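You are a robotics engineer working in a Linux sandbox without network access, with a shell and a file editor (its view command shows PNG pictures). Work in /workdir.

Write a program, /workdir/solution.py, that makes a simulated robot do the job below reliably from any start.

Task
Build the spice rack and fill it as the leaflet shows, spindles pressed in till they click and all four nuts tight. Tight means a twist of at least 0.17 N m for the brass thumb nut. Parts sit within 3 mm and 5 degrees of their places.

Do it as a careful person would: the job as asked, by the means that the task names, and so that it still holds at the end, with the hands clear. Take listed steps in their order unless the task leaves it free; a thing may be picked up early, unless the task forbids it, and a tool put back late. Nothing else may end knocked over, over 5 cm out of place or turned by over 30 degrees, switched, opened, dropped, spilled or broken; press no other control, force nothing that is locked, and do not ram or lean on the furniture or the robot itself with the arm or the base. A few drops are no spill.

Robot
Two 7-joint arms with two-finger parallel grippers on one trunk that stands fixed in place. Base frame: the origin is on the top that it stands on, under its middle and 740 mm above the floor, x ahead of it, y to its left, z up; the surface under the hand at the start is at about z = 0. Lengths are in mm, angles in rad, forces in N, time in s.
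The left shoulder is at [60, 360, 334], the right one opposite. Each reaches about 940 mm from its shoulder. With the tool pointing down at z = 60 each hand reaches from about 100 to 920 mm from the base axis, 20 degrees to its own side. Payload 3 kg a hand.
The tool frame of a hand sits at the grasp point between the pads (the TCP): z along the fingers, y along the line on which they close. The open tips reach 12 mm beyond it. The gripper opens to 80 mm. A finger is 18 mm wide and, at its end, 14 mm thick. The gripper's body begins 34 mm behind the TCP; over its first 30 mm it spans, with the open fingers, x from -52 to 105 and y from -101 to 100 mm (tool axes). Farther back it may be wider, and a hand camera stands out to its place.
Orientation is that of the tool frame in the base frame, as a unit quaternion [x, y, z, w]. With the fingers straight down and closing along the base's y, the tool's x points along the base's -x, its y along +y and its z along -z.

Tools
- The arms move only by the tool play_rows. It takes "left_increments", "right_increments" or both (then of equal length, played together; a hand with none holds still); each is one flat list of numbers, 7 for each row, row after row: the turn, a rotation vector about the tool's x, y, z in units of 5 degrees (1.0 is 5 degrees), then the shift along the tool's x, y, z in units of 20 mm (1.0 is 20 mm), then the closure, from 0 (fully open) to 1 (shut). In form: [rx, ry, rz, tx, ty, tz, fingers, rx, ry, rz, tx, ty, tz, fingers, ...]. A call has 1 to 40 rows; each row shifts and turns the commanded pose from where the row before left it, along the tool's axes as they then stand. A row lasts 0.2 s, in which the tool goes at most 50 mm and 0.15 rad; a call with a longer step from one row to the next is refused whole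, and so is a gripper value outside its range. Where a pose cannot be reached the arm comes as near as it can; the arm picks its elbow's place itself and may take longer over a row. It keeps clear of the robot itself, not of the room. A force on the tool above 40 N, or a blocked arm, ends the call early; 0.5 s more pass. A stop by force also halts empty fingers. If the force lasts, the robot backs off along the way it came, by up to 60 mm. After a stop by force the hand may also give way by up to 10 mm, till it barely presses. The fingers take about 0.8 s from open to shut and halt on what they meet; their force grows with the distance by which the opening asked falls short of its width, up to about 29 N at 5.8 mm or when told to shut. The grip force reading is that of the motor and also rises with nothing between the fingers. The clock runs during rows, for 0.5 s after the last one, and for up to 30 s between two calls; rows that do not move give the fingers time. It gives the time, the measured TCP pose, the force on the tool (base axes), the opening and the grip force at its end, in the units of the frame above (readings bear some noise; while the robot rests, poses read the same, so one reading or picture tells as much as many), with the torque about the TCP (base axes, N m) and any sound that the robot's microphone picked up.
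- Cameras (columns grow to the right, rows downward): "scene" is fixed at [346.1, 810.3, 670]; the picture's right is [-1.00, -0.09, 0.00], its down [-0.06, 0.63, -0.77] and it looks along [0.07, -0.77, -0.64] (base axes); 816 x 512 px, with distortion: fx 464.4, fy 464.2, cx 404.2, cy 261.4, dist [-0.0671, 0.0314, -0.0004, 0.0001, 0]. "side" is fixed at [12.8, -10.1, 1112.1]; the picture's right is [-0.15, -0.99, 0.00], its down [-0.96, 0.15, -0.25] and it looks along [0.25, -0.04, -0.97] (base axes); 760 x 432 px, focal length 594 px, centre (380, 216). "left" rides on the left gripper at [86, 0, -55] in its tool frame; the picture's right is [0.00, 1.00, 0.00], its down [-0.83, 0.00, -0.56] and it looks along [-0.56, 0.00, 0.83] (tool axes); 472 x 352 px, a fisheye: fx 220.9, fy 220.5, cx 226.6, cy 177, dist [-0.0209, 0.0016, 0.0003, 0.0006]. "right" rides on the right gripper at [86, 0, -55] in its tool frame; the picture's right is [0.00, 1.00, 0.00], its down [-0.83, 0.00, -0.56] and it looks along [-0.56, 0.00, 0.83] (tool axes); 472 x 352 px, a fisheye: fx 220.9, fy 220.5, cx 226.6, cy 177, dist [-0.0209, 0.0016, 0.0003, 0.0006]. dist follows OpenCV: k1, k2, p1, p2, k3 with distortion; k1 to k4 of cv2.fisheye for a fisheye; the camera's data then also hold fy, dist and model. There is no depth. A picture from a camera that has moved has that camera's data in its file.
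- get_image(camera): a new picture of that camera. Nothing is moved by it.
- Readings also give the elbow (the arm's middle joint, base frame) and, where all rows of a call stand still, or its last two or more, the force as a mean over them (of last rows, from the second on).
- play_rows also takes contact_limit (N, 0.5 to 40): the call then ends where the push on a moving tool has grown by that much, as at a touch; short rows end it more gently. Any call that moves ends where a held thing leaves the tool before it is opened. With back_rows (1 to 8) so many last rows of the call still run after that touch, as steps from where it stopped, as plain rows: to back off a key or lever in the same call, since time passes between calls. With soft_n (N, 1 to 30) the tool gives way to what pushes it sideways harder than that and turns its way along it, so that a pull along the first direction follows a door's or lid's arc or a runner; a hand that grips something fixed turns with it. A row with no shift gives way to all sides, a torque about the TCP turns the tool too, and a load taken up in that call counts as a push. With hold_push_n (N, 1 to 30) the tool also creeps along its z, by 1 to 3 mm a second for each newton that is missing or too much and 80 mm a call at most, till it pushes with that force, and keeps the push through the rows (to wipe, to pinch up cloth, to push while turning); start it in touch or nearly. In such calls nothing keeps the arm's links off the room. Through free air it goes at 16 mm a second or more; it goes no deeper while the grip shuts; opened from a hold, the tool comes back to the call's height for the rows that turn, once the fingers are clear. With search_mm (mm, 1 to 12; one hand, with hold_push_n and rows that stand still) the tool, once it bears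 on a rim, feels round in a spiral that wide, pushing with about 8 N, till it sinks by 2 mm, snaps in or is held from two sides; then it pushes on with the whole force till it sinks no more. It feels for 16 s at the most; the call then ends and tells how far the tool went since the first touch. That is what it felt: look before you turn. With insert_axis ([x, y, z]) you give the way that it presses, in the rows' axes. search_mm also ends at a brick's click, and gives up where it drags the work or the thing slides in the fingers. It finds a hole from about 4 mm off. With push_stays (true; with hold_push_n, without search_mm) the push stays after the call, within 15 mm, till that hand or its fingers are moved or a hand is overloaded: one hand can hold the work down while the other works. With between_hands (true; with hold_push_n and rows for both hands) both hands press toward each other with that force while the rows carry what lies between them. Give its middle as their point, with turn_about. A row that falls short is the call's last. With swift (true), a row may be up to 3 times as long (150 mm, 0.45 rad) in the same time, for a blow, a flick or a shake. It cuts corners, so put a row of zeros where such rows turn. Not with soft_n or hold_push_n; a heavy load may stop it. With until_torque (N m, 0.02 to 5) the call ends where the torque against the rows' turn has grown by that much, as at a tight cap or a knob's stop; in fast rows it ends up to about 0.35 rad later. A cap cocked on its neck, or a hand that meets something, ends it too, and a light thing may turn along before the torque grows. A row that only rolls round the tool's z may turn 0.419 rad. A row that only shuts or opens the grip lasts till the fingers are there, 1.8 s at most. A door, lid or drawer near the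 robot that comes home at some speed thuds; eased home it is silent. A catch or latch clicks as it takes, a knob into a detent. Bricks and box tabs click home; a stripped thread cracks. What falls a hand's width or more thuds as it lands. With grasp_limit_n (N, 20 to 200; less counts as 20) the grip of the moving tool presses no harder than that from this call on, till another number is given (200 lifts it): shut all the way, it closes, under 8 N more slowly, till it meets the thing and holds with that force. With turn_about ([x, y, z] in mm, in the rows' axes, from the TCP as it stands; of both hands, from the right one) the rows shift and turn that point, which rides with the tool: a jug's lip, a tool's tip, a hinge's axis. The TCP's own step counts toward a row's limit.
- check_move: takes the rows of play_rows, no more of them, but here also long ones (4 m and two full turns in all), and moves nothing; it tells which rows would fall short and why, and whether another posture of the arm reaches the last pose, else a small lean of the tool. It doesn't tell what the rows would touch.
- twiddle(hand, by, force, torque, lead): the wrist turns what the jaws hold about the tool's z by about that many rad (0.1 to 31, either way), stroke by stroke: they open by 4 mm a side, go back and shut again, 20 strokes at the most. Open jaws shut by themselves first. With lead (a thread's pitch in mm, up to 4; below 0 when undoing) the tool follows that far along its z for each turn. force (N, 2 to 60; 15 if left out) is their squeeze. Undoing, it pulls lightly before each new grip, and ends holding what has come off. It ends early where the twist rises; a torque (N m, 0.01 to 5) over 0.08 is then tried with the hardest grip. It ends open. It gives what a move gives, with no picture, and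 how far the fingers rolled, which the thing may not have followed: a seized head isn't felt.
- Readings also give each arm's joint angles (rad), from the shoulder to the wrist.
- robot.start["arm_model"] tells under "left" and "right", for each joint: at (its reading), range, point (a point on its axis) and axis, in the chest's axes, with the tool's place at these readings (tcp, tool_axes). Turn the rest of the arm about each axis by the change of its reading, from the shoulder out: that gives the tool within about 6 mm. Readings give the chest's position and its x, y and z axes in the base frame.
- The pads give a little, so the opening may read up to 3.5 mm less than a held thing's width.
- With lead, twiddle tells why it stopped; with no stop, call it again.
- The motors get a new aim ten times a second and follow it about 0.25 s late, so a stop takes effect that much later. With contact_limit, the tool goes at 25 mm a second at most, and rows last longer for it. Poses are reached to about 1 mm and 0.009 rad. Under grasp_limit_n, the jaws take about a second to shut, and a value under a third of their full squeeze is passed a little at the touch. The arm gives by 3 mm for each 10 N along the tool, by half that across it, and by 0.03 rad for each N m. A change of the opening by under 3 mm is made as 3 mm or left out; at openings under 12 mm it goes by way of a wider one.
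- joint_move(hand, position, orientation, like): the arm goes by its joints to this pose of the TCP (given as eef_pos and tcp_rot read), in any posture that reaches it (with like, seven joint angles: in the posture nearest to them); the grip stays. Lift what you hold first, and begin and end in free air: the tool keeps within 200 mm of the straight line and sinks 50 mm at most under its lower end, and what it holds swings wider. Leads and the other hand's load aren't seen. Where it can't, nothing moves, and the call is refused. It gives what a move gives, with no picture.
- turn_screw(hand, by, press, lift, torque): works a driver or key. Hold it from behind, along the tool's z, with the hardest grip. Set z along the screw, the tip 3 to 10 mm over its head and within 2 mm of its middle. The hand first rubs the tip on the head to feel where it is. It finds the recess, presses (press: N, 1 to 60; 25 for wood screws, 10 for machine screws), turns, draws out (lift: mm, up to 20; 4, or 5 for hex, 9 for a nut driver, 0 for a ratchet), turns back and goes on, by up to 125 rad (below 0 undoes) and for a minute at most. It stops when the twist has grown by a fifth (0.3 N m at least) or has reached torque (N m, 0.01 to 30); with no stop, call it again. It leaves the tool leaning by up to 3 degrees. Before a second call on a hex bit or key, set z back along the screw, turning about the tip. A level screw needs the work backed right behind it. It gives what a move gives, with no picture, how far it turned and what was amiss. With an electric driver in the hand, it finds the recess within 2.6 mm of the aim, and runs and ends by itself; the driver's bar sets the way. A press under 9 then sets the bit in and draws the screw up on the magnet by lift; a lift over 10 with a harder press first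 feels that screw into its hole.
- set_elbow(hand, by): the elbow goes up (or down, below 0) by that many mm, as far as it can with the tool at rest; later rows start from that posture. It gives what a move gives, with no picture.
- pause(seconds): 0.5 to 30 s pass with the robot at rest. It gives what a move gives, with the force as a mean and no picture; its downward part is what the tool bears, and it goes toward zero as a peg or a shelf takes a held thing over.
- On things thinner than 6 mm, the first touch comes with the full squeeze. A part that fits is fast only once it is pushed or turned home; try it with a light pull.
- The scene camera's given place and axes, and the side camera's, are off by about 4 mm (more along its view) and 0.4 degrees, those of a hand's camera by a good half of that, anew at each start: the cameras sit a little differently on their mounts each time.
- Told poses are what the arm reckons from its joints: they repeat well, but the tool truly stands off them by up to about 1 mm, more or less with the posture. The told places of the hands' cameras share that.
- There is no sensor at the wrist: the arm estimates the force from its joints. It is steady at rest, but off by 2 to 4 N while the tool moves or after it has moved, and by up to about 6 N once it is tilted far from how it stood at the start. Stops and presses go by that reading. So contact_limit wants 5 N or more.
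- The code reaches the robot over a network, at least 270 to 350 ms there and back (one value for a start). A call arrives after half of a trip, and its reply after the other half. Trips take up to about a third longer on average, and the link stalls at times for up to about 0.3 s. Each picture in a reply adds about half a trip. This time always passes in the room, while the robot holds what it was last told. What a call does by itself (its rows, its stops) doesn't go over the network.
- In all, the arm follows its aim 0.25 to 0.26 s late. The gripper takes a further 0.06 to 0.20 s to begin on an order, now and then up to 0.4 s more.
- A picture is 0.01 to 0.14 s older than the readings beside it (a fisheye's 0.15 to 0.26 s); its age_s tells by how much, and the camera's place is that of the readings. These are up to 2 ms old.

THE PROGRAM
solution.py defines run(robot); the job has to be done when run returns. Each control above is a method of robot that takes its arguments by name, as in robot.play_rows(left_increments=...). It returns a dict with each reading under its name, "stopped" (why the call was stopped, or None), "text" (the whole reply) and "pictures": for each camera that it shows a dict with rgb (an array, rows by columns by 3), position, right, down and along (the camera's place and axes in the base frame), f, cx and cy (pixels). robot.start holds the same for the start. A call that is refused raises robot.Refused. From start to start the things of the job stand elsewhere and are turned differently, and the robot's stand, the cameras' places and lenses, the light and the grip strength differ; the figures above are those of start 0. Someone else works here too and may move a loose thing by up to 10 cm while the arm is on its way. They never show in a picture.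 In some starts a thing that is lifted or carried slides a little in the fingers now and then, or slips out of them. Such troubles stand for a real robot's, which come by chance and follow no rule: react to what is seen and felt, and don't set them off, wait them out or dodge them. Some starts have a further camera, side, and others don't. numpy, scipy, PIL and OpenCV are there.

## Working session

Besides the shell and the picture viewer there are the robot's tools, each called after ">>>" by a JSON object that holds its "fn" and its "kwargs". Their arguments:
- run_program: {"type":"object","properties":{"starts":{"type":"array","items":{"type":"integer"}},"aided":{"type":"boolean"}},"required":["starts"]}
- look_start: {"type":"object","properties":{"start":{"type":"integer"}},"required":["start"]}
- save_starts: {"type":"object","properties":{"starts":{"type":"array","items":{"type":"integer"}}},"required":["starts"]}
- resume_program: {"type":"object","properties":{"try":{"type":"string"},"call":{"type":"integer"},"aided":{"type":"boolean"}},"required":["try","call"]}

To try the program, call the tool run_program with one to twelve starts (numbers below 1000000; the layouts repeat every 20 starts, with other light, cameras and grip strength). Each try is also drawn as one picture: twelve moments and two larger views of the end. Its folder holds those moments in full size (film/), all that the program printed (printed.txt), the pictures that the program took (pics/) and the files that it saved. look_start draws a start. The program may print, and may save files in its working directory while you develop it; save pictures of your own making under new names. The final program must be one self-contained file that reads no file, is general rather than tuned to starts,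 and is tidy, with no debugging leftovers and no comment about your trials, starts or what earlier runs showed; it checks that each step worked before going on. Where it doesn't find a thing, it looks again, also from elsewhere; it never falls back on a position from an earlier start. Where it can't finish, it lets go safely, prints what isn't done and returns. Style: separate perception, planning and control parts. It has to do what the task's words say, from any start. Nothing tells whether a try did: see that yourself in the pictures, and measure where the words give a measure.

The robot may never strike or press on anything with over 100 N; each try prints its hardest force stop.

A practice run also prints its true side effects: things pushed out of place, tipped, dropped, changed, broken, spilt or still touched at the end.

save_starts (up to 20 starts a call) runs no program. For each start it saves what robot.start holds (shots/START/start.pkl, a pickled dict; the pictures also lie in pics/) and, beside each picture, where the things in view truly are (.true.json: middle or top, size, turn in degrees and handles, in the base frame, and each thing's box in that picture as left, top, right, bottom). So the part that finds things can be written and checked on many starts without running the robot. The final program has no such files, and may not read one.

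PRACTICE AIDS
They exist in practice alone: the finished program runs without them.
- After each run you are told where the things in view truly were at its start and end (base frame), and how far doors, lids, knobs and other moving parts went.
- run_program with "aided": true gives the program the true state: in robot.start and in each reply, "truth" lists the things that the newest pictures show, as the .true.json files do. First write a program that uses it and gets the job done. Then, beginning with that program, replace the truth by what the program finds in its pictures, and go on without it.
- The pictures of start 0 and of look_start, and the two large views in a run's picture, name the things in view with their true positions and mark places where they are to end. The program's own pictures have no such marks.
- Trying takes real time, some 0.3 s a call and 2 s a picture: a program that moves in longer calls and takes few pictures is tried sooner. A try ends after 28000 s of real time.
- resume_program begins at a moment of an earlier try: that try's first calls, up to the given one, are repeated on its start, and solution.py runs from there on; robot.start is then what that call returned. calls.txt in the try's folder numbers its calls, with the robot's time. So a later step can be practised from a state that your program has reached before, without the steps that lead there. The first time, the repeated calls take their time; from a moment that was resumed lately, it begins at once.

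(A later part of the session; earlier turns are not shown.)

>>> {"fn": "run_program", "kwargs": {"starts": [69,71,54,55,56,57,58,60], "aided": true}}

```text
start 69: the program ran to its end; ended at 1804 s after 565 calls; force stops 0; side effects: none; picture: runs/028_start69/film.png
truly, at the start (base frame, mm): rack shelf board middle [279.0, -217.0, 45.0], turned -84.0 degrees; end board middle [420.0, -272.0, 25.0], turned -71.0 degrees; end board middle [407.0, -405.0, 25.0], turned 160.0 degrees; bored rail middle [291.0, 142.0, 5.0], turned -12.0 degrees; grooved rail middle [410.0, 270.0, 5.0], turned 174.0 degrees; back board middle [297.0, -568.0, 46.0], turned -10.0 degrees; paprika jar middle [122.0, -681.0, 46.0], turned -152.0 degrees; turmeric jar middle [221.0, -16.0, 46.0], turned -37.0 degrees; oregano jar middle [91.0, -507.0, 46.0], turned 34.0 degrees; pepper jar middle [289.0, -430.0, 46.0], turned 149.0 degrees; gallery spindle middle [256.0, -512.0, 40.0], turned -100.0 degrees; gallery spindle middle [306.0, -521.0, 40.0], turned -100.0 degrees; gallery spindle middle [355.0, -530.0, 40.0], turned -100.0 degrees; brass thumb nut middle [145.0, -123.0, 9.0], turned 28.0 degrees; brass thumb nut middle [509.0, -7.0, 9.0], turned 35.0 degrees; brass thumb nut middle [55.0, 98.0, 9.0], turned -72.0 degrees
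truly, at the end (base frame, mm): rack shelf board middle [322.0, -54.0, 45.0], turned -104.0 degrees; end board middle [293.0, -178.0, 43.0], turned -104.0 degrees; end board middle [352.0, 69.0, 43.0], turned -104.0 degrees; bored rail middle [286.0, -45.0, 73.0], turned -104.0 degrees; grooved rail middle [359.0, -63.0, 73.0], turned -104.0 degrees; back board middle [360.0, -63.0, 42.0], turned 76.0 degrees; paprika jar middle [342.0, 28.0, 56.0], turned 45.0 degrees; turmeric jar middle [330.0, -27.0, 56.0], turned 12.0 degrees; oregano jar middle [316.0, -81.0, 56.0], turned 59.0 degrees; pepper jar middle [303.0, -137.0, 56.0], turned -29.0 degrees; gallery spindle middle [272.0, -100.0, 42.0], turned -58.0 degrees; gallery spindle middle [285.0, -45.0, 42.0], turned -43.0 degrees; gallery spindle middle [299.0, 9.0, 42.0], turned -44.0 degrees; brass thumb nut middle [315.0, 78.0, 86.0], turned 31.0 degrees; brass thumb nut middle [256.0, -169.0, 86.0], turned -67.0 degrees; brass thumb nut middle [389.0, 60.0, 86.0], turned -109.0 degrees
The rack is built and filled.
calls 565 sim 1804 real 1433 cpu 124

start 71: the program ran to its end; ended at 2708 s after 938 calls; force stops 0; side effects: none; picture: runs/028_start71/film.png
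truly, at the start (base frame, mm): rack shelf board middle [187.0, 107.0, 45.0], turned -6.0 degrees; end board middle [226.0, 303.0, 25.0], turned 103.0 degrees; end board middle [374.0, -78.0, 25.0], turned 112.0 degrees; bored rail middle [475.0, 397.0, 5.0], turned 3.0 degrees; grooved rail middle [345.0, 503.0, 5.0], turned -23.0 degrees; back board middle [358.0, -224.0, 46.0], turned -12.0 degrees; paprika jar middle [221.0, -19.0, 46.0], turned 47.0 degrees; turmeric jar middle [327.0, 298.0, 46.0], turned -154.0 degrees; oregano jar middle [193.0, -337.0, 46.0], turned -147.0 degrees; pepper jar middle [197.0, -218.0, 46.0], turned -155.0 degrees; gallery spindle middle [319.0, -167.0, 40.0], turned -102.0 degrees; gallery spindle middle [368.0, -177.0, 40.0], turned -102.0 degrees; gallery spindle middle [417.0, -187.0, 40.0], turned -102.0 degrees; brass thumb nut middle [194.0, 364.0, 9.0], turned -47.0 degrees; brass thumb nut middle [522.0, 456.0, 9.0], turned -61.0 degrees; brass thumb nut middle [281.0, 377.0, 9.0], turned 173.0 degrees
truly, at the end (base frame, mm): rack shelf board middle [280.0, 81.0, 45.0], turned -70.0 degrees; end board middle [238.0, 200.0, 43.0], turned -70.0 degrees; end board middle [323.0, -39.0, 43.0], turned 109.0 degrees; bored rail middle [245.0, 68.0, 73.0], turned -70.0 degrees; grooved rail middle [316.0, 93.0, 73.0], turned -71.0 degrees; back board middle [316.0, 93.0, 42.0], turned -71.0 degrees; paprika jar middle [252.0, 160.0, 56.0], turned 66.0 degrees; turmeric jar middle [271.0, 107.0, 56.0], turned 156.0 degrees; oregano jar middle [289.0, 54.0, 56.0], turned -158.0 degrees; pepper jar middle [309.0, 1.0, 56.0], turned -90.0 degrees; gallery spindle middle [263.0, 15.0, 42.0], turned -43.0 degrees; gallery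 spindle middle [245.0, 68.0, 42.0], turned 40.0 degrees; gallery spindle middle [226.0, 121.0, 42.0], turned -67.0 degrees; brass thumb nut middle [274.0, 213.0, 86.0], turned -50.0 degrees; brass thumb nut middle [359.0, -26.0, 86.0], turned -138.0 degrees; brass thumb nut middle [202.0, 188.0, 86.0], turned -167.0 degrees
The rack is built and filled.
calls 938 sim 2708 real 2177 cpu 316

start 54: the program ran to its end; ended at 935 s after 415 calls; force stops 0; side effects: none; picture: runs/028_start54/film.png
truly, at the start (base frame, mm): rack shelf board middle [287.0, 133.0, 45.0], turned -88.0 degrees; end board middle [224.0, 382.0, 25.0], turned 151.0 degrees; end board middle [95.0, -144.0, 25.0], turned -111.0 degrees; bored rail middle [461.0, 465.0, 5.0], turned 8.0 degrees; grooved rail middle [201.0, 576.0, 5.0], turned -173.0 degrees; back board middle [415.0, -176.0, 46.0], turned -5.0 degrees; paprika jar middle [320.0, -268.0, 46.0], turned -124.0 degrees; turmeric jar middle [381.0, 93.0, 46.0], turned -168.0 degrees; oregano jar middle [184.0, -275.0, 46.0], turned 50.0 degrees; pepper jar middle [120.0, 112.0, 46.0], turned -1.0 degrees; gallery spindle middle [370.0, -123.0, 40.0], turned -95.0 degrees; gallery spindle middle [419.0, -128.0, 40.0], turned -95.0 degrees; gallery spindle middle [469.0, -133.0, 40.0], turned -95.0 degrees; brass thumb nut middle [326.0, 397.0, 9.0], turned 79.0 degrees; brass thumb nut middle [174.0, 70.0, 9.0], turned -130.0 degrees; brass thumb nut middle [430.0, 260.0, 9.0], turned 17.0 degrees
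truly, at the end (base frame, mm): rack shelf board middle [285.0, 59.0, 45.0], turned -90.0 degrees; end board middle [286.0, -68.0, 43.0], turned 90.0 degrees; end board middle [99.0, -253.0, 11.0], turned -24.0 degrees; bored rail middle [461.0, 465.0, 5.0], turned 8.0 degrees; grooved rail middle [201.0, 576.0, 5.0], turned -173.0 degrees; back board middle [323.0, 60.0, 42.0], turned -90.0 degrees; paprika jar middle [284.0, 144.0, 56.0], turned -93.0 degrees; turmeric jar middle [285.0, 88.0, 56.0], turned -179.0 degrees; oregano jar middle [285.0, 31.0, 56.0], turned 5.0 degrees; pepper jar middle [286.0, -25.0, 56.0], turned -31.0 degrees; gallery spindle middle [247.0, 3.0, 42.0], turned -104.0 degrees; gallery spindle middle [247.0, 59.0, 42.0], turned -75.0 degrees; gallery spindle middle [246.0, 115.0, 42.0], turned -60.0 degrees; brass thumb nut middle [326.0, 397.0, 9.0], turned 79.0 degrees; brass thumb nut middle [174.0, 70.0, 9.0], turned -130.0 degrees; brass thumb nut middle [430.0, 260.0, 9.0], turned 17.0 degrees
[305] GAVE UP end board: no hand gets the end board to its place
Not done: end board, grooved rail, bored rail, nut, nut, nut, nut
calls 415 sim 935 real 814 cpu 218

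start 55: the program ran to its end; ended at 1027 s after 455 calls; force stops 0; side effects: none; picture: runs/028_start55/film.png
truly, at the start (base frame, mm): rack shelf board middle [314.0, 48.0, 45.0], turned -85.0 degrees; end board middle [168.0, 78.0, 25.0], turned -127.0 degrees; end board middle [415.0, -437.0, 25.0], turned 33.0 degrees; bored rail middle [314.0, 359.0, 5.0], turned 1.0 degrees; grooved rail middle [355.0, 424.0, 5.0], turned -170.0 degrees; back board middle [274.0, -297.0, 46.0], turned -21.0 degrees; paprika jar middle [472.0, -56.0, 46.0], turned 30.0 degrees; turmeric jar middle [467.0, 37.0, 46.0], turned -3.0 degrees; oregano jar middle [149.0, -43.0, 46.0], turned 149.0 degrees; pepper jar middle [286.0, -437.0, 46.0], turned 171.0 degrees; gallery spindle middle [244.0, -234.0, 40.0], turned -111.0 degrees; gallery spindle middle [291.0, -252.0, 40.0], turned -111.0 degrees; gallery spindle middle [338.0, -270.0, 40.0], turned -111.0 degrees; brass thumb nut middle [331.0, 285.0, 9.0], turned -131.0 degrees; brass thumb nut middle [475.0, 311.0, 9.0], turned -37.0 degrees; brass thumb nut middle [399.0, 305.0, 9.0], turned 170.0 degrees
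truly, at the end (base frame, mm): rack shelf board middle [315.0, 45.0, 45.0], turned -88.0 degrees; end board middle [220.0, 175.0, 11.0], turned -170.0 degrees; end board middle [319.0, -81.0, 43.0], turned 92.0 degrees; bored rail middle [314.0, 359.0, 5.0], turned 1.0 degrees; grooved rail middle [355.0, 424.0, 5.0], turned -170.0 degrees; back board middle [353.0, 47.0, 42.0], turned 92.0 degrees; paprika jar middle [313.0, 130.0, 56.0], turned 77.0 degrees; turmeric jar middle [315.0, 73.0, 56.0], turned 45.0 degrees; oregano jar middle [316.0, 17.0, 56.0], turned 151.0 degrees; pepper jar middle [318.0, -38.0, 56.0], turned -59.0 degrees; gallery spindle middle [279.0, -12.0, 42.0], turned -163.0 degrees; gallery spindle middle [277.0, 44.0, 42.0], turned -104.0 degrees; gallery spindle middle [276.0, 100.0, 42.0], turned -104.0 degrees; brass thumb nut middle [331.0, 285.0, 9.0], turned -131.0 degrees; brass thumb nut middle [475.0, 311.0, 9.0], turned -37.0 degrees; brass thumb nut middle [399.0, 305.0, 9.0], turned 170.0 degrees
[266] GAVE UP end board: the right arm finds no way
Not done: end board, grooved rail, bored rail, nut, nut, nut, nut
calls 455 sim 1027 real 800 cpu 172

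start 56: the program ran to its end; ended at 4032 s after 1699 calls; force stops 0; side effects: none; picture: runs/028_start56/film.png
truly, at the start (base frame, mm): rack shelf board middle [189.0, -192.0, 45.0], turned 163.0 degrees; end board middle [325.0, 95.0, 25.0], turned 104.0 degrees; end board middle [359.0, -327.0, 25.0], turned 76.0 degrees; bored rail middle [446.0, 154.0, 5.0], turned -2.0 degrees; grooved rail middle [280.0, 271.0, 5.0], turned -148.0 degrees; back board middle [377.0, -499.0, 46.0], turned -24.0 degrees; paprika jar middle [283.0, -600.0, 46.0], turned -57.0 degrees; turmeric jar middle [458.0, -242.0, 46.0], turned -64.0 degrees; oregano jar middle [214.0, -490.0, 46.0], turned -4.0 degrees; pepper jar middle [393.0, -98.0, 46.0], turned 110.0 degrees; gallery spindle middle [350.0, -435.0, 40.0], turned -114.0 degrees; gallery spindle middle [396.0, -455.0, 40.0], turned -114.0 degrees; gallery spindle middle [442.0, -475.0, 40.0], turned -114.0 degrees; brass thumb nut middle [468.0, -101.0, 9.0], turned 81.0 degrees; brass thumb nut middle [276.0, -17.0, 9.0], turned 4.0 degrees; brass thumb nut middle [210.0, -67.0, 9.0], turned 175.0 degrees
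truly, at the end (base frame, mm): rack shelf board middle [315.0, -85.0, 45.0], turned 47.0 degrees; end board middle [229.0, -178.0, 43.0], turned 47.0 degrees; end board middle [401.0, 8.0, 43.0], turned 47.0 degrees; bored rail middle [343.0, -110.0, 73.0], turned -133.0 degrees; grooved rail middle [287.0, -59.0, 73.0], turned -133.0 degrees; back board middle [170.0, -385.0, 5.0], turned 59.0 degrees; paprika jar middle [257.0, -146.0, 56.0], turned -24.0 degrees; turmeric jar middle [295.0, -106.0, 56.0], turned -119.0 degrees; oregano jar middle [334.0, -65.0, 56.0], turned 93.0 degrees; pepper jar middle [372.0, -24.0, 56.0], turned -157.0 degrees; gallery spindle middle [380.0, -69.0, 42.0], turned -17.0 degrees; gallery spindle middle [343.0, -111.0, 42.0], turned -105.0 degrees; gallery spindle middle [440.0, 17.0, 7.0], turned 17.0 degrees; brass thumb nut middle [373.0, 34.0, 86.0], turned 85.0 degrees; brass thumb nut middle [429.0, -17.0, 86.0], turned 175.0 degrees; brass thumb nut middle [257.0, -204.0, 86.0], turned 115.0 degrees
[399] GAVE UP back board: not found: back board
[910] GAVE UP spindle: the spindle is not where it was
Not done: back board, spindle
calls 1699 sim 4032 real 2994 cpu 474

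start 57: the program ran to its end; ended at 2060 s after 734 calls; force stops 0; side effects: none; picture: runs/028_start57/film.png
truly, at the start (base frame, mm): rack shelf board middle [364.0, -205.0, 45.0], turned 19.0 degrees; end board middle [190.0, 137.0, 25.0], turned 162.0 degrees; end board middle [344.0, -344.0, 25.0], turned -79.0 degrees; bored rail middle [421.0, 97.0, 5.0], turned -176.0 degrees; grooved rail middle [415.0, 237.0, 5.0], turned -3.0 degrees; back board middle [354.0, -504.0, 46.0], turned 5.0 degrees; paprika jar middle [99.0, -182.0, 46.0], turned 18.0 degrees; turmeric jar middle [282.0, -37.0, 46.0], turned 14.0 degrees; oregano jar middle [352.0, -619.0, 46.0], turned 164.0 degrees; pepper jar middle [448.0, -374.0, 46.0], turned 28.0 degrees; gallery spindle middle [300.0, -460.0, 40.0], turned -85.0 degrees; gallery spindle middle [350.0, -456.0, 40.0], turned -85.0 degrees; gallery spindle middle [400.0, -452.0, 40.0], turned -85.0 degrees; brass thumb nut middle [157.0, -13.0, 9.0], turned 47.0 degrees; brass thumb nut middle [395.0, 331.0, 9.0], turned 135.0 degrees; brass thumb nut middle [449.0, -3.0, 9.0], turned -101.0 degrees
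truly, at the end (base frame, mm): rack shelf board middle [298.0, -95.0, 45.0], turned 91.0 degrees; end board middle [300.0, -222.0, 43.0], turned 91.0 degrees; end board middle [297.0, 32.0, 43.0], turned -90.0 degrees; bored rail middle [336.0, -95.0, 73.0], turned -89.0 degrees; grooved rail middle [260.0, -95.0, 73.0], turned -90.0 degrees; back board middle [260.0, -96.0, 42.0], turned 90.0 degrees; paprika jar middle [299.0, -179.0, 56.0], turned -26.0 degrees; turmeric jar middle [298.0, -124.0, 56.0], turned -151.0 degrees; oregano jar middle [299.0, -67.0, 56.0], turned -106.0 degrees; pepper jar middle [298.0, -11.0, 56.0], turned 89.0 degrees; gallery spindle middle [336.0, -39.0, 42.0], turned 106.0 degrees; gallery spindle middle [336.0, -95.0, 42.0], turned -60.0 degrees; gallery spindle middle [337.0, -151.0, 42.0], turned -60.0 degrees; brass thumb nut middle [335.0, 32.0, 86.0], turned 152.0 degrees; brass thumb nut middle [338.0, -222.0, 86.0], turned -51.0 degrees; brass thumb nut middle [259.0, 31.0, 86.0], turned -85.0 degrees
[554] GAVE UP nut: no hand gets the nut to its place
Not done: nut
calls 734 sim 2060 real 2132 cpu 576

start 58: the program ran to its end; ended at 2403 s after 832 calls; force stops 0; side effects: none; picture: runs/028_start58/film.png
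truly, at the start (base frame, mm): rack shelf board middle [243.0, 167.0, 45.0], turned 93.0 degrees; end board middle [353.0, 388.0, 25.0], turned 142.0 degrees; end board middle [123.0, -214.0, 25.0], turned -71.0 degrees; bored rail middle [228.0, 563.0, 5.0], turned -3.0 degrees; grooved rail middle [367.0, 494.0, 5.0], turned 0.0 degrees; back board middle [297.0, -168.0, 46.0], turned -37.0 degrees; paprika jar middle [249.0, -309.0, 46.0], turned -113.0 degrees; turmeric jar middle [359.0, 240.0, 46.0], turned 12.0 degrees; oregano jar middle [349.0, 2.0, 46.0], turned 106.0 degrees; pepper jar middle [81.0, -89.0, 46.0], turned 65.0 degrees; gallery spindle middle [286.0, -100.0, 40.0], turned -127.0 degrees; gallery spindle middle [326.0, -130.0, 40.0], turned -127.0 degrees; gallery spindle middle [366.0, -159.0, 40.0], turned -127.0 degrees; brass thumb nut middle [232.0, 629.0, 9.0], turned 95.0 degrees; brass thumb nut middle [106.0, 81.0, 9.0], turned 142.0 degrees; brass thumb nut middle [352.0, 83.0, 9.0], turned -83.0 degrees
truly, at the end (base frame, mm): rack shelf board middle [454.0, -353.0, 45.0], turned 156.0 degrees; end board middle [338.0, -301.0, 43.0], turned 156.0 degrees; end board middle [570.0, -405.0, 43.0], turned -24.0 degrees; bored rail middle [470.0, -319.0, 73.0], turned 156.0 degrees; grooved rail middle [439.0, -388.0, 73.0], turned 156.0 degrees; back board middle [399.0, -86.0, 13.0], turned -28.0 degrees; paprika jar middle [531.0, -387.0, 56.0], turned -77.0 degrees; turmeric jar middle [463.0, 171.0, 22.0], turned -102.0 degrees; oregano jar middle [428.0, -342.0, 56.0], turned 67.0 degrees; pepper jar middle [377.0, -319.0, 56.0], turned -95.0 degrees; gallery spindle middle [174.0, -79.0, 7.0], turned 24.0 degrees;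 gallery spindle middle [301.0, -126.0, 23.0], turned -157.0 degrees; gallery spindle middle [394.0, -120.0, 7.0], turned 31.0 degrees; brass thumb nut middle [354.0, -266.0, 86.0], turned -32.0 degrees; brass thumb nut middle [555.0, -440.0, 86.0], turned 72.0 degrees; brass thumb nut middle [323.0, -336.0, 86.0], turned -167.0 degrees
[211] GAVE UP back board: the fingers met something above the back board
[279] GAVE UP spindle: the jaws did not close on the spindle
[360] GAVE UP spindle: the jaws did not close on the spindle
[431] GAVE UP spindle: the jaws did not close on the spindle
[774] GAVE UP yellow jar: no hand gets the yellow jar to its place
Not done: back board, spindle, spindle, spindle, yellow jar
calls 832 sim 2403 real 2553 cpu 866

start 60: the program ran to its end; ended at 2073 s after 911 calls; force stops 0; side effects: none; picture: runs/028_start60/film.png
truly, at the start (base frame, mm): rack shelf board middle [252.0, -32.0, 45.0], turned -9.0 degrees; end board middle [245.0, 220.0, 25.0], turned 98.0 degrees; end board middle [356.0, -181.0, 25.0], turned -16.0 degrees; bored rail middle [462.0, 411.0, 5.0], turned -168.0 degrees; grooved rail middle [365.0, 300.0, 5.0], turned 14.0 degrees; back board middle [288.0, -383.0, 46.0], turned 13.0 degrees; paprika jar middle [472.0, -439.0, 46.0], turned -28.0 degrees; turmeric jar middle [189.0, 154.0, 46.0], turned 121.0 degrees; oregano jar middle [384.0, -507.0, 46.0], turned 46.0 degrees; pepper jar middle [411.0, -283.0, 46.0], turned -167.0 degrees; gallery spindle middle [228.0, -348.0, 40.0], turned -77.0 degrees; gallery spindle middle [277.0, -336.0, 40.0], turned -77.0 degrees; gallery spindle middle [325.0, -325.0, 40.0], turned -77.0 degrees; brass thumb nut middle [365.0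, 77.0, 9.0], turned 70.0 degrees; brass thumb nut middle [433.0, 57.0, 9.0], turned -80.0 degrees; brass thumb nut middle [328.0, 168.0, 9.0], turned -139.0 degrees
truly, at the end (base frame, mm): rack shelf board middle [248.0, -71.0, 45.0], turned -104.0 degrees; end board middle [235.0, 285.0, 19.0], turned -75.0 degrees; end board middle [218.0, -194.0, 43.0], turned -104.0 degrees; bored rail middle [462.0, 411.0, 5.0], turned -168.0 degrees; grooved rail middle [364.0, 302.0, 5.0], turned 15.0 degrees; back board middle [284.0, -256.0, 5.0], turned -169.0 degrees; paprika jar middle [269.0, 11.0, 56.0], turned 138.0 degrees; turmeric jar middle [294.0, 98.0, 22.0], turned 55.0 degrees; oregano jar middle [241.0, -98.0, 56.0], turned 136.0 degrees; pepper jar middle [227.0, -153.0, 56.0], turned -136.0 degrees; gallery spindle middle [225.0, -8.0, 42.0], turned -179.0 degrees; gallery spindle middle [231.0, -316.0, 7.0], turned -77.0 degrees; gallery spindle middle [318.0, -320.0, 23.0], turned -84.0 degrees; brass thumb nut middle [365.0, 77.0, 9.0], turned 70.0 degrees; brass thumb nut middle [433.0, 57.0, 9.0], turned -80.0 degrees; brass thumb nut middle [195.0, 93.0, 9.0], turned 92.0 degrees
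[114] GAVE UP back board: no hand gets the back board to its place
[469] GAVE UP spindle: not found: spindle
[469] GAVE UP spindle: no hand gets the spindle to its place
[629] GAVE UP end board: the jaws did not close on the end board
[843] GAVE UP yellow jar: the jaws did not close on the yellow jar
Not done: back board, spindle, spindle, end board, grooved rail, bored rail, nut, nut, nut, nut, yellow jar
calls 911 sim 2073 real 2244 cpu 1031
```

```bash
cd /workdir; cat dev/nt.sh; for s in 69 71 54 55; do echo "=== $s"; grep -h "INJECT\|SETBACK\|GAVE\|stance [1-9]\|Traceback" runs/028_start$s/notes.txt | cut -c1-130; done
```

```text
#!/bin/bash
# nt.sh RUN FROM TO [WIDTH] [keep spots]
grep -v "${5:-spot }" /workdir/runs/$1/notes.txt | awk -F'[][ ]' -v a=$2 -v b=$3 '$2>=a && $2<=b' | sed 's/the commanded pose is now the measured one//; s/(the readings are from after the stop)//; s/approached as far as the arm can//; s/(1 is at the shoulder)//; s/  */ /g; s/doubt \[[^]]*\]//; s/fingers rolled/rolled/' | cut -c1-${4:-170} | uniq
=== 69
[357 1038s] INJECT nut at [466. -36. 131.]
[360 1042s] SETBACK the nut slipped out of the jaws
=== 71
[71 151s] SETBACK the right arm did not get there: stopped (right hand): the held thing left the tool; the commanded pose is now t
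[189 409s] INJECT spindle at [ 342. -130.  180.]
[192 414s] SETBACK the spindle slipped out of the jaws
[279 585s] INJECT end board at [359. -85. 160.]
[282 590s] SETBACK the end board slipped out of the jaws
[306 626s] end board by right cost 4.8 stance 2 tilt 0.0>0.0 x 35 to [400. 165.]
[315 658s] SETBACK the fingers met something above the end board
[316 661s] end board by left cost 5.2 stance 2 tilt 0.0>0.0 x 35 to [400. 165.]
[341 726s] end board by right cost 0.6 stance 2 tilt 0.0>0.0 x 28 to [ 515. -200.]
[366 782s] end board by right cost 4.5 stance 2 tilt 0.9>0.7 x 28 to [420. -55.]
[390 840s] end board by right cost 2.3 stance 1 tilt 1.0>0.6 x 0 to [400. 160.]
[727 2218s] INJECT yellow jar at [326. 297. 212.]
[730 2222s] SETBACK the yellow jar slipped out of the jaws
[775 2313s] SETBACK the right arm did not get there: stopped in row 5 (right hand): the held thing left the tool; the commanded po
[805 2363s] yellow jar by left cost 6.5 stance 1 tilt 0.7>0.7 x 0 to [433. 393.]
[828 2440s] yellow jar by right cost 4.6 stance 1 tilt 0.5>1.1 x 0 to [400. 180.]
=== 54
[66 136s] SETBACK the right arm did not get there: stopped in row 3 (right hand): the held thing left the tool; the commanded pose
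[225 468s] INJECT end board at [ 121. -133.  162.]
[228 473s] SETBACK the end board slipped out of the jaws
[305 665s] SETBACK no hand gets the end board to its place
[305 665s] SETBACK no hand gets the end board to its place
[305 665s] SETBACK no hand gets the end board to its place
[305 665s] SETBACK no hand gets the end board to its place
[305 665s] SETBACK no hand gets the end board to its place
[305 665s] SETBACK no hand gets the end board to its place
[305 665s] SETBACK no hand gets the end board to its place
[305 665s] GAVE UP end board: no hand gets the end board to its place
=== 55
[175 370s] INJECT end board at [168.  78. 168.]
[178 375s] SETBACK the end board slipped out of the jaws
[208 425s] end board by right cost 2.9 stance 2 tilt 0.1>1.5 x -28 to [ 458. -142.]
[221 461s] SETBACK the jaws did not close on the end board
[223 464s] end board by right cost 3.3 stance 2 tilt 0.2>1.3 x -28 to [ 458. -142.]
[229 478s] SETBACK the jaws did not close on the end board
[231 482s] end board by right cost 3.3 stance 2 tilt 0.1>1.5 x -28 to [ 458. -142.]
[241 506s] SETBACK the jaws did not close on the end board
[243 509s] end board by right cost 3.6 stance 2 tilt 0.1>1.5 x -28 to [ 458. -142.]
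[243 509s] SETBACK the right arm finds no way
[243 509s] end board by right cost 4.5 stance 2 tilt 0.1>1.5 x -28 to [ 458. -142.]
[252 552s] SETBACK the jaws did not close on the end board
[254 555s] end board by right cost 4.6 stance 2 tilt 0.2>1.3 x -28 to [ 458. -142.]
[264 578s] SETBACK the jaws did not close on the end board
[266 582s] end board by right cost 4.8 stance 2 tilt 0.1>1.5 x -28 to [ 458. -142.]
[266 582s] SETBACK the right arm finds no way
[266 582s] GAVE UP end board: the right arm finds no way
[353 794s] INJECT black jar at [ 306. -184.  195.]
[356 798s] SETBACK the black jar slipped out of the jaws
[380 834s] black jar by left cost 4.1 stance 2 tilt 0.0>0.0 x -8 to [480. -54.]
[393 891s] SETBACK the jaws did not close on the black jar
[395 895s] black jar by right cost 4.0 stance 2 tilt 0.8>0.8 x 0 to [ 480. -120.]
[405 913s] SETBACK the way down is not as planned
[405 913s] black jar by right cost 4.5 stance 2 tilt 1.0>0.6 x 0 to [ 480. -120.]
```

```bash
cd /workdir; cat src/b_parts.py src/c2_search.py
```

```text
# ======================================================================================================
# The parts: each frame has its origin under the part's middle, x along the part and z up
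# ======================================================================================================

COLOURS = ('red', 'yellow', 'green', 'black')
SHELF_TOP = 18.0
STUD_X, STUD_Y, STUD_TOP = 127.0, 38.0, 89.0
NUT_HEIGHT = 14.0
SPINDLE_X = (-56.0, 0.0, 56.0)
POCKET_X = (-84.0, -28.0, 28.0, 84.0)
SHEET = shift(z=6) @ turn(x=np.radians(60))
DIAGRAM_DISCS = carry(SHEET, [(u, 44, 0) for u in (44.6, 81.8, 119.0, 156.2)])


def jar_shape(colour):
    return [cylinder(22, (76, 92), colour), cylinder(22, (0, 76))]


SHAPES = {
    'shelf': [box(276, 96, (0, SHELF_TOP), 'warm')]
    + [cylinder(2.6, (SHELF_TOP, STUD_TOP), None, x, y) for x in (-STUD_X, STUD_X) for y in (-STUD_Y, STUD_Y)],
    'holder': [box(150, (-21, 69), (0, 16), 'warm'), box(120, 27, (16, 38))],
    'leaflet': [box((9, 193), (12, 77), (0, 0.2), 'warm').moved(SHEET)],
    'back board': [box(226, 9, (0, 60), 'warm')],
    'spindle': [cylinder(6.5, (10, 60), 'warm'), cylinder(3.4, (0, 10), 'warm'), cylinder(2.6, (60, 68), 'warm')],
    'end board': [box(96, 22, (0, 50), 'warm')],
    'grooved rail': [box(276, 20, (0, 10), 'warm')],
    'bored rail': [box(276, 20, (0, 10), 'warm')],
    'nut': [cylinder(10.5, (0, NUT_HEIGHT), 'warm'), cylinder(7, (NUT_HEIGHT, 17), 'warm')],
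    **{f'{colour} jar': jar_shape(colour) for colour in COLOURS},
}
EASEL = [box(424, (-3, 299), (-30, 1)).moved(SHEET), box(424, (60, 215), (0, 100))]
JARS, BOARDS = [f'{colour} jar' for colour in COLOURS], ['back board', 'end board']
STRIPES = {jar: [cylinder(22.2, (z, z + 4), colour) for z in (23.5, 51.5)] for jar, colour in zip(JARS, COLOURS)}


def toppled(kind, **angles):
    """The pose of a part that is turned over, with its middle above the origin and its lowest point at z = 0."""
    solids = [solid.moved(turn(**angles)) for solid in SHAPES[kind]]
    corners = np.array([solid.frame[:3, 3] + side * solid.extent for solid in solids for side in (1, -1)])
    low, high = corners.min(0), corners.max(0)
    return shift(*-(low + high)[:2] / 2, -low[2]) @ turn(**angles)


UPRIGHT, ON_END, FLAT, UPSIDE_DOWN = range(4)
STANCES = {kind: [np.eye(4)] for kind in SHAPES}
for lying in ['spindle', 'nut', *JARS]:
    STANCES[lying] += [toppled(lying, y=np.pi / 2), toppled(lying, y=-np.pi / 2)]
STANCES['nut'].append(toppled('nut', x=np.pi))
NUT_ON_ITS_RIM = toppled('nut', y=np.pi / 2 + 0.35)
for board in BOARDS:
    STANCES[board] += [toppled(board, y=np.pi / 2), toppled(board, x=np.pi / 2)]


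def is_upright(frame):
    return tilt_of(frame) < 0.5


class Thing:
    """A part, the holder or the leaflet, and its place: on the table, or in the frame of what supports it.

    A thing counts as `fallen` as long as it may be in another stance than the believed one.
    """

    def __init__(self, kind, place=None, support=None):
        self.kind, self.place, self.support = kind, place, support
        self.missing, self.fallen, self.fitted, self.seat = place is None, False, False, None

    @property
    def frame(self):
        return self.place if self.support is None else self.support.frame @ self.place

    @property
    def root(self):
        return self.support or self

    @property
    def shape(self):
        return SHAPES[self.kind]

    @property
    def bulk(self):
        return max(self.shape, key=lambda solid: solid.half.prod())

    @property
    def stance(self):
        """Which of its kind's stances the thing is in."""
        return int(np.argmax([stance[2, :3] @ self.frame[2, :3] for stance in STANCES[self.kind]]))

    @property
    def bearing(self):
        """The pose that its stance gives it on its footing."""
        return STANCES[self.kind][self.stance]

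    @property
    def footing(self):
        """The upright frame on the table to which its stance refers."""
        frame = self.frame @ inverse(self.bearing)
        return on_table(*frame[:2, 3], yaw_of(frame))

    def solids(self):
        return [solid.moved(self.frame) for solid in (EASEL if self.kind == 'leaflet' else self.shape)]


def hand_solids(opening):
    """The parts of the hand that its own camera sees, in the tool frame."""
    solids = [box(40, 202, (-70, -34))]
    for side in (-1, 1):
        for inner, outer, z, width in ((-1.5, 14, (-14, 12), 19), (6, 21, (-26, -12), 21), (3, 27, (-36, -22), 22)):
            solids.append(box(width, sorted((side * (opening / 2 + inner), side * (opening / 2 + outer))), z))
    return solids


# ======================================================================================================
# Perception: searching the table
# ======================================================================================================

CELL = 4.0
WHOLE_TABLE = ((-90, 690), (-780, 780))


class Search:
    """Maps of where some views show things standing on the table, with what is known already left out.

    A spot lies under a thing only if the whole column over it has the thing's colour, so that even a
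    single view gives a footprint.
    """

    def __init__(self, views, fixed, area=WHOLE_TABLE):
        self.views = views
        self.grid = np.stack(np.meshgrid(*(np.arange(*span, CELL) for span in area)), -1)
        self.sight = {view: view.sight(view.hand(4.0) + fixed, view.limbs) for view in views}
        self.unexplained = {view: np.ones_like(self.sight[view], bool) for view in views}
        self.rays, self.images = {}, {}

    def leave_out(self, solids):
        for view in self.views:
            sight = view.sight(solids)
            self.sight[view] = np.minimum(self.sight[view], sight)
            self.unexplained[view] &= sight == FAR

    def _slice(self, view, z, colour):
        """For the grid at a height: whether the view can tell, the colour's likeness and the table's."""
        if (view, z) not in self.rays:
            points = np.dstack([self.grid, np.full(self.grid.shape[:2], z)])
            pixels = np.clip(np.round(view.pixels(points)), 0, view.lens.size - 1)
            self.rays[view, z] = ((pixels[..., 1] * view.lens.size[0] + pixels[..., 0]).astype(np.int32),
                                  np.linalg.norm(points - view.eye, axis=-1).astype(np.int16))
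        for name in (colour, 'table'):
            if (view, name) not in self.images:
                self.images[view, name] = view.likeness(name)
        pixels, distances = self.rays[view, z]
        seen = self.sight[view].take(pixels) > distances
        if colour == 'warm':
            seen &= self.unexplained[view].take(pixels)
        return seen, self.images[view, colour].take(pixels), seen * self.images[view, 'table'].take(pixels)

    def footprints(self, colour, low, high):
        """Near 1 where the colour fills the heights from low to high, near -1 on bare table."""
        heights = sorted({round(z) for z in np.linspace(low, high, 2 + int((high - low) / 25))})
        total, weight = 0.0, 0.03
        for view in self.views:
            seen, like, bare = zip(*(self._slice(view, z, colour) for z in heights))
            seen, like, bare = np.min(seen, 0), np.min(like, 0), np.max(bare, 0)
            nearness = np.float32(300) / self.rays[view, heights[0]][1]
            nearness *= nearness * nearness
            total = total + nearness * (seen * like - bare)
            weight = weight + nearness * np.maximum(seen, bare)
        return (total / weight).astype(np.float32)

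    def peaks(self, scores, count, spacing):
        """The indices of the highest scores that lie at least the spacing apart."""
        scores, found = scores.copy(), []
        for _ in range(count):
            found.append(np.unravel_index(scores.argmax(), scores.shape))
            scores[np.linalg.norm(self.grid - self.grid[found[-1]], axis=-1) < spacing] = -np.inf
        return found

    def candidates(self, shape, count, widest_yaw, before=None):
        """The likeliest poses of a shape on the table, each with a score up to 1; last comes the pose that it had before."""
        bulk = [solid for solid in shape if solid.extent[0] * solid.extent[1] > 70] or shape[:1]
        solids = [solid for solid in bulk if solid.colour]
        spans = [s.frame[2, 3] + (s.half[0] * np.array([0.2, 0.6]) if s.is_round and not is_upright(s.frame)
                                  else (s.extent[2] - 2) * np.array([-1, 1])) for s in solids]
        maps = [self.footprints(solid.colour, *span) for solid, span in zip(solids, spans)]
        ground = self.footprints(solids[0].colour, 2, np.max(spans))
        reach = max(np.linalg.norm(solid.frame[:2, 3]) + np.linalg.norm(solid.extent[:2]) for solid in bulk)
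        steps = CELL * np.arange(-int(reach / CELL) - 5, int(reach / CELL) + 6)
        spots = np.stack([*np.meshgrid(steps, steps), np.zeros((len(steps),) * 2)], -1)
        turns = 0 if all(s.is_round and is_upright(s.frame) for s in solids) else int(widest_yaw * (reach + 13) / 7)
        yaws = (0 if before is None else yaw_of(before)) + np.arange(-turns, max(turns, 1)) * widest_yaw / max(turns, 1)

        def mean_over(area, values):
            return cv2.filter2D(values, -1, (area / area.sum()).astype(np.float32), borderType=cv2.BORDER_CONSTANT)

        scores = []
        for yaw in yaws:
            turned = carry(turn(z=-yaw), spots)
            distances = {solid: solid.distance(turned + (0, 0, solid.frame[2, 3])) for solid in bulk}
            cores = [distances[solid] < -min(4, 0.4 * solid.extent[:2].min()) for solid in solids]
            inside = np.average([mean_over(*pair) for pair in zip(cores, maps)], 0, [core.sum() ** 0.5 for core in cores])
            around = -mean_over(np.abs(np.min(list(distances.values()), 0) - 8) < 5, ground)
            scores.append(np.minimum(inside, (inside + 2 * around) / 3))
        best, which = np.max(scores, 0), np.argmax(scores, 0)
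        offers = [(best[i], on_table(*self.grid[i], yaws[which[i]])) for i in self.peaks(best, count, 20)]
        if before is not None:
            offers.append((scores[turns].flat[np.linalg.norm(self.grid - before[:2, 3], axis=-1).argmin()], before))
        return offers

    def diagram(self):
        """A score, the leaflet's pose, and the colours of its row of jar lids from left to right."""
        height, pitch = DIAGRAM_DISCS[0, 2], DIAGRAM_DISCS[1, 0] - DIAGRAM_DISCS[0, 0]
        maps = {colour: cv2.GaussianBlur(self.footprints(colour, height, height), (0, 0), 1.2) for colour in COLOURS}
        best = (-np.inf, None, None)
        for red, green in itertools.product(*(self.peaks(maps[colour], 8, 25) for colour in ('red', 'green'))):
            for order in itertools.permutations(COLOURS):
                step = (self.grid[green] - self.grid[red]) / (order.index('green') - order.index('red'))
                row = self.grid[red] + np.outer(np.arange(4) - order.index('red'), step)
                facing = step[0] * row[0, 1] > step[1] * row[0, 0]
                if facing and abs(np.linalg.norm(step) - pitch) < 7:
                    cells = (row - self.grid[0, 0]) / CELL
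                    score = np.mean([sample(maps[colour], cell[None, None])[0, 0] for colour, cell in zip(order, cells)])
                    if score > best[0]:
                        middle = on_table(*row.mean(0), np.arctan2(step[1], step[0]))
                        best = (score, middle @ shift(*-DIAGRAM_DISCS.mean(0)[:2]), order)
        return best


def darkness(views, frame, spots, plain_spots, others):
    """By how much some spots of a part look darker than others that pair with them, as a logarithm."""
    total, weight = 0.0, 1e-30
    points = carry(frame, [spots, plain_spots])
    for view in views:
        ranges = np.linalg.norm(points[0] - view.eye, axis=-1)
        weights = view.sees(points, others).all(0) * ((view.eye[2] - points[0, :, 2]) / ranges ** 2) ** 4
        values = np.log(sample(view.relative()[..., 0].copy(), view.pixels(points)) + 0.05)
        total, weight = total + weights @ (values[1] - values[0]), weight + weights.sum()
    return total / weight


def explained_area(views, solids, others):
    """How many pixels show a thing's colour where its solids would show it, less those that do not."""
    colour, total = solids[0].colour, 0.0
    for view in views:
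        middle = view.pixels(np.mean([solid.frame[:3, 3] for solid in solids], 0))
        reach = int(90 * view.lens.focal[0] / np.linalg.norm(solids[0].frame[:3, 3] - view.eye))
        pixels = np.round(middle) + np.mgrid[-reach:reach, -reach:reach].reshape(2, -1).T
        rays = view.lens.rays(pixels) @ view.frame[:3, :3].T
        depth = nearest_hit(view.eye, rays, [solid for solid in solids if solid.colour])
        kept = (depth < nearest_hit(view.eye, rays, [solid for solid in solids if not solid.colour])) & view.shows(view.eye + rays)
        kept[kept] = np.isinf(nearest_hit(view.eye, rays[kept], others + view.hand()))
        columns, rows = pixels[kept].astype(int).T
        total += (2 * view.likeness(colour)[rows, columns] - 1).sum()
    return total


def bare_share(views, solid, others):
    """The share of a solid's top in whose place the views show bare table."""
    spans = np.maximum(solid.half[:2] * (0.7 if solid.is_round else 1) - 4, 0)
    grid = np.meshgrid(*(np.linspace(-span, span, int(span / 6) + 2) for span in spans), solid.half[2] - 3)
    points = carry(solid.frame, np.stack(grid, -1).reshape(-1, 3))
    total, weight = 0.0, 0.2
    for view in views:
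        seen = view.sees(points, others) * np.minimum(250 / np.linalg.norm(points - view.eye, axis=1), 1) ** 3
        if seen.any():
            total += (seen * sample(view.likeness('table'), view.pixels(points)[None])[0]).mean()
            weight += seen.mean()
    return total / weight


class Bench:
    """What is believed about the things on the table, kept up to date from views."""

    def __init__(self, fixed):
        self.fixed, self.jar_order = fixed, None
        self.leaflet, self.shelf, self.holder = Thing('leaflet'), Thing('shelf'), Thing('holder')
        self.landmarks = [self.leaflet, *(Thing(f'{colour} jar') for colour in COLOURS), self.shelf]
        self.things = [*self.landmarks, self.holder, Thing('back board', shift(z=16), self.holder),
                       *(Thing('spindle', shift(x, 48, 6), self.holder) for x in (-50, 0, 50)),
                       *map(Thing, ['grooved rail', 'bored rail'] + 2 * ['end board'] + 4 * ['nut'])]

    def of(self, kind):
        return [thing for thing in self.things if thing.kind == kind]

    def missing(self):
        return [thing for thing in self.things if thing.missing]

    def loose(self):
        """The parts that stand on the table by themselves."""
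        return [thing for thing in self.things if thing.support is None and not thing.missing
                and thing not in (self.leaflet, self.shelf, self.holder)]

    def solids(self, *without):
        """The solids of all things in known places, but for some things and what they support."""
        return [solid for thing in self.things if not thing.root.missing and thing not in without
                and thing.root not in without for solid in thing.solids()]

    def outline(self, thing, frame):
        """The shape of a thing together with what it supports, and with the marks that tell it when it lies."""
        marks = [] if is_upright(frame) else STRIPES.get(thing.kind, [])
        return thing.shape + marks + [s.moved(part.place) for part in self.things if part.support is thing for s in part.shape]

    def fit(self, thing, frame, views, reaches=(8, 4, 2, 2), **options):
        freedom = STANDING_ROUND if thing.shape[0].is_round and is_upright(frame) else STANDING
        return Fit(self.outline(thing, frame), frame, views, self.fixed + self.solids(thing), freedom, reaches, **options)

    def refine(self, things, views, least_share=0.5):
        for thing in things:
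            fit = self.fit(thing, thing.frame, views, (3, 2))
            if fit.share > least_share and fit.count > 15:
                thing.place = fit.frame

    def calibrate(self, views):
        """Corrects the seat of one hand's camera, and the shelf's place, from views all round the shelf."""
        lens = views[0].lens
        fit = self.fit(self.shelf, self.shelf.frame, views, (10, 6, 3, 2, 2), calibrate=True)
        note(f'calibrated {np.round(fit.values[6:], 1)} {fit.share:.2f}', 2)
        lens.is_calibrated = fit.share > 0.5
        if lens.is_calibrated:
            self.shelf.place = fit.frame
        else:
            lens.error = np.eye(4)

    def bareness(self, thing, views):
        return bare_share(views, thing.solids()[0], self.fixed + self.solids(thing))

    def take_stock(self, views, wanted):
        """Searches the whole table for those of the wanted things that are missing, or are not in their places."""
        for thing in self.loose():
            thing.missing = thing in wanted and self.bareness(thing, views) > 0.6
        search = Search(views, self.fixed)
        search.leave_out(self.solids())
        for thing in [thing for thing in wanted if thing.missing]:
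            thing.fallen = thing.place is not None and len(STANCES[thing.kind]) > 1
            if thing is self.leaflet:
                score, frame, self.jar_order = search.diagram()
                note(f'leaflet {score:.2f} {self.jar_order}', 2)
                if score > 0.45:
                    thing.place, thing.missing = self.fit(thing, frame, views).frame, False
            else:
                self._spot(thing, search, (4, 2, 2))
            if not thing.missing:
                search.leave_out([s for part in self.things if part.root is thing for s in part.solids()])

    def _spot(self, thing, search, reaches):
        """Takes the best of the places and stances that a search offers for a thing, if it is good enough."""
        before, was, found = None, UPRIGHT, []
        if thing.place is not None:
            before, was = thing.footing, thing.stance
        least_share = 0.3 if all(view.lens.is_calibrated for view in search.views) else 0.05
        widest_yaw = np.pi if thing is self.holder and before is None else np.pi / 2
        for index in range(len(STANCES[thing.kind])) if thing.fallen else [was]:
            stance = STANCES[thing.kind][index]
            offers = search.candidates([s.moved(stance) for s in self.outline(thing, stance)], 3, widest_yaw, before)
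            for score, frame in offers:
                if score > max(0.35, offers[0][0] - 0.15) or frame is before and score > 0:
                    fit = self.fit(thing, frame @ stance, search.views, reaches)
                    merit = score + 0.6 * fit.share + 0.15 * (frame is before and index == was)
                    note(f'  spot {thing.kind} {index} {score:.2f} {fit.share:.2f} {np.round(fit.frame[:2, 3])}', 3)
                    if merit > 0.75 and (fit.share > least_share or fit.count < 15):
                        found.append((merit, fit.frame))
        if found:
            thing.place, thing.missing = max(found, key=lambda pair: pair[0])[1], False
        if found and thing.fallen:
            middle, others = thing.solids()[0].frame[:3, 3], self.fixed + self.solids(thing)
            rivals = [frame for _, frame in found if np.linalg.norm(thing.shape[0].moved(frame).frame[:3, 3] - middle) < 30]
            areas = [explained_area(search.views, [s.moved(frame) for s in self.outline(thing, frame)], others) for frame in rivals]
            note(f'  areas {[(Thing(thing.kind, f).stance, int(np.degrees(yaw_of(Thing(thing.kind, f).footing))), int(a)) for f, a in zip(rivals, areas)]}', 3)
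            thing.place = rivals[np.argmax(areas)]

    def tell_apart(self, shelf_views, views):
        """Settles on which side of the shelf the groove lies, and which rail is the bored one."""
        side = [(x, STUD_Y, SHELF_TOP) for x in (-100, -84, -28, 28, 84, 100)]
        groove = darkness(shelf_views, self.shelf.frame, side, np.multiply(side, (1, -1, 1)), self.fixed + self.solids(self.shelf))
        if groove < 0:
            self.shelf.place = self.shelf.place @ turn(z=np.pi)
        rails = sorted(self.of('grooved rail') + self.of('bored rail'), key=lambda rail: self.holes(rail, views))
        rails[0].kind, rails[1].kind = 'grooved rail', 'bored rail'
        note(f'groove {groove:.2f} holes {np.round([self.holes(r, views) for r in rails], 2)}', 2)

    def holes(self, rail, views):
        """How plainly a rail shows the three holes of the bored one."""
        spots = [(x, 0, 10) for x in SPINDLE_X]
        return darkness(views, rail.frame, spots, np.add(spots, (20, 0, 0)), self.fixed + self.solids(rail))

    def examine(self, thing, views):
        """Settles from close by what the look at the whole left open about a part that is to be taken."""
        if thing.kind == 'back board' and thing.support is self.holder:
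            fit = Fit(thing.shape, thing.frame, views, self.fixed + self.solids(thing), (6, 0.7, 0, 0, 0, 0.5), pivot=thing.frame)
            note(f'  board {np.round(fit.values[[0, 1, 5]], 1)} {fit.share:.2f}', 3)
            thing.place = inverse(self.holder.frame) @ fit.frame
        elif thing.kind == 'nut' and thing.support is None:
            turned = self.fit(thing, thing.footing @ STANCES['nut'][UPSIDE_DOWN], views).frame
            rim = [(7, 0, 0), (0, 7, 0), (-7, 0, 0), (0, -7, 0)]
            hole = darkness(views, turned, np.multiply(rim, 0.15), rim, self.fixed + self.solids(thing))
            note(f'  hole {hole:.2f}', 3)
            if hole > 0.5:
                thing.place, thing.fallen = turned, False
            elif thing.stance == UPSIDE_DOWN:
                thing.place = thing.footing

    def follow_up(self, views, target, point=None):
        """Finds the target anew near its place, and checks the things round a point; gives those that are gone."""
        bareness = {target: 1.0} if target else {}
        near = []
        for thing in self.things if point is not None else ():
            if thing.support is None and not thing.missing and thing not in (self.leaflet, target):
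                distance = thing.solids()[0].distance(point)
                share = self.bareness(thing, views) if distance < 230 else 0
                if share > 0.25:
                    bareness[thing] = share
                elif distance < 130:
                    near.append(thing)
        for thing in bareness:
            thing.missing = True
        for thing, share in bareness.items():
            reach = 130 + np.linalg.norm(thing.solids()[0].extent[:2])
            search = Search(views, self.fixed, [(middle - reach, middle + reach) for middle in thing.place[:2, 3]])
            search.leave_out(self.solids())
            stance = thing.stance
            self._spot(thing, search, (8, 4, 2, 2))
            thing.fallen &= thing.stance == stance
            thing.missing &= bool(share > 0.6)
        self.refine(near, views, 0.7)
        return [thing for thing in bareness if thing.missing]

    def place_in_hand(self, thing, views):
        """Where a held part sits in the tool frame, if it has plainly slid down or swung; else None."""
        down = -thing.place[:3, 2]
        pivot = pose(rotation=np.column_stack([np.cross((0, 1, 0), down), (0, 1, 0), down]))
        swings = 0.5 if thing.kind == 'nut' or 'jar' in thing.kind else 10
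        others = self.fixed + self.solids()
        still = Fit(thing.shape, thing.place, views, others, np.full(6, 0.02), (2,), pivot, in_hand=True)
        fit = Fit(thing.shape, thing.place, views, others, (0.5, 0.5, 8, 0.5, swings, 0.5), (14, 10, 8, 4, 4, 2, 2), pivot, in_hand=True)
        slid, swung = fit.values[2] - 1.3, fit.values[4] / 100
        note(f'  load z {slid:.1f} pitch {np.degrees(swung):.1f} {still.share:.2f}>{fit.share:.2f} n{fit.count}', 3)
        slid *= slid > (1.8 if 'rail' in thing.kind else 4.2)
        swung *= slid > 0 or abs(swung) > min(3 / thing.shape[0].half[0], 0.13)
        if fit.share > max(0.75, still.share + 0.15) and fit.count > 20 and (slid or swung):
            note('  LOAD MOVED', 2)
            return pivot @ shift(z=slid) @ turn(y=swung) @ inverse(pivot) @ thing.place
        return None

    def let_fall(self, thing, frame, support, place, seat):
        """A part that fell from the frame is expected at its last place on a support if it hung over that."""
        thing.place, thing.support, thing.seat, thing.fallen = place, support, seat, True
        if support is None or np.linalg.norm(thing.frame[:2, 3] - frame[:2, 3]) > 10:
            thing.place, thing.support, thing.seat = on_table(*frame[:2, 3], yaw_of(frame)), None, None
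            thing.missing = True
        self.things.append(thing)

    def not_there(self, thing):
        """The jaws did not get a thing: its stance is then in doubt, and one that has fallen is not back in its berth."""
        if thing.support is None:
            thing.fallen = len(STANCES[thing.kind]) > 1
        elif thing.fallen:
            thing.place, thing.support, thing.seat = on_table(*thing.frame[:2, 3], yaw_of(thing.frame)), None, None
            thing.missing = True
```

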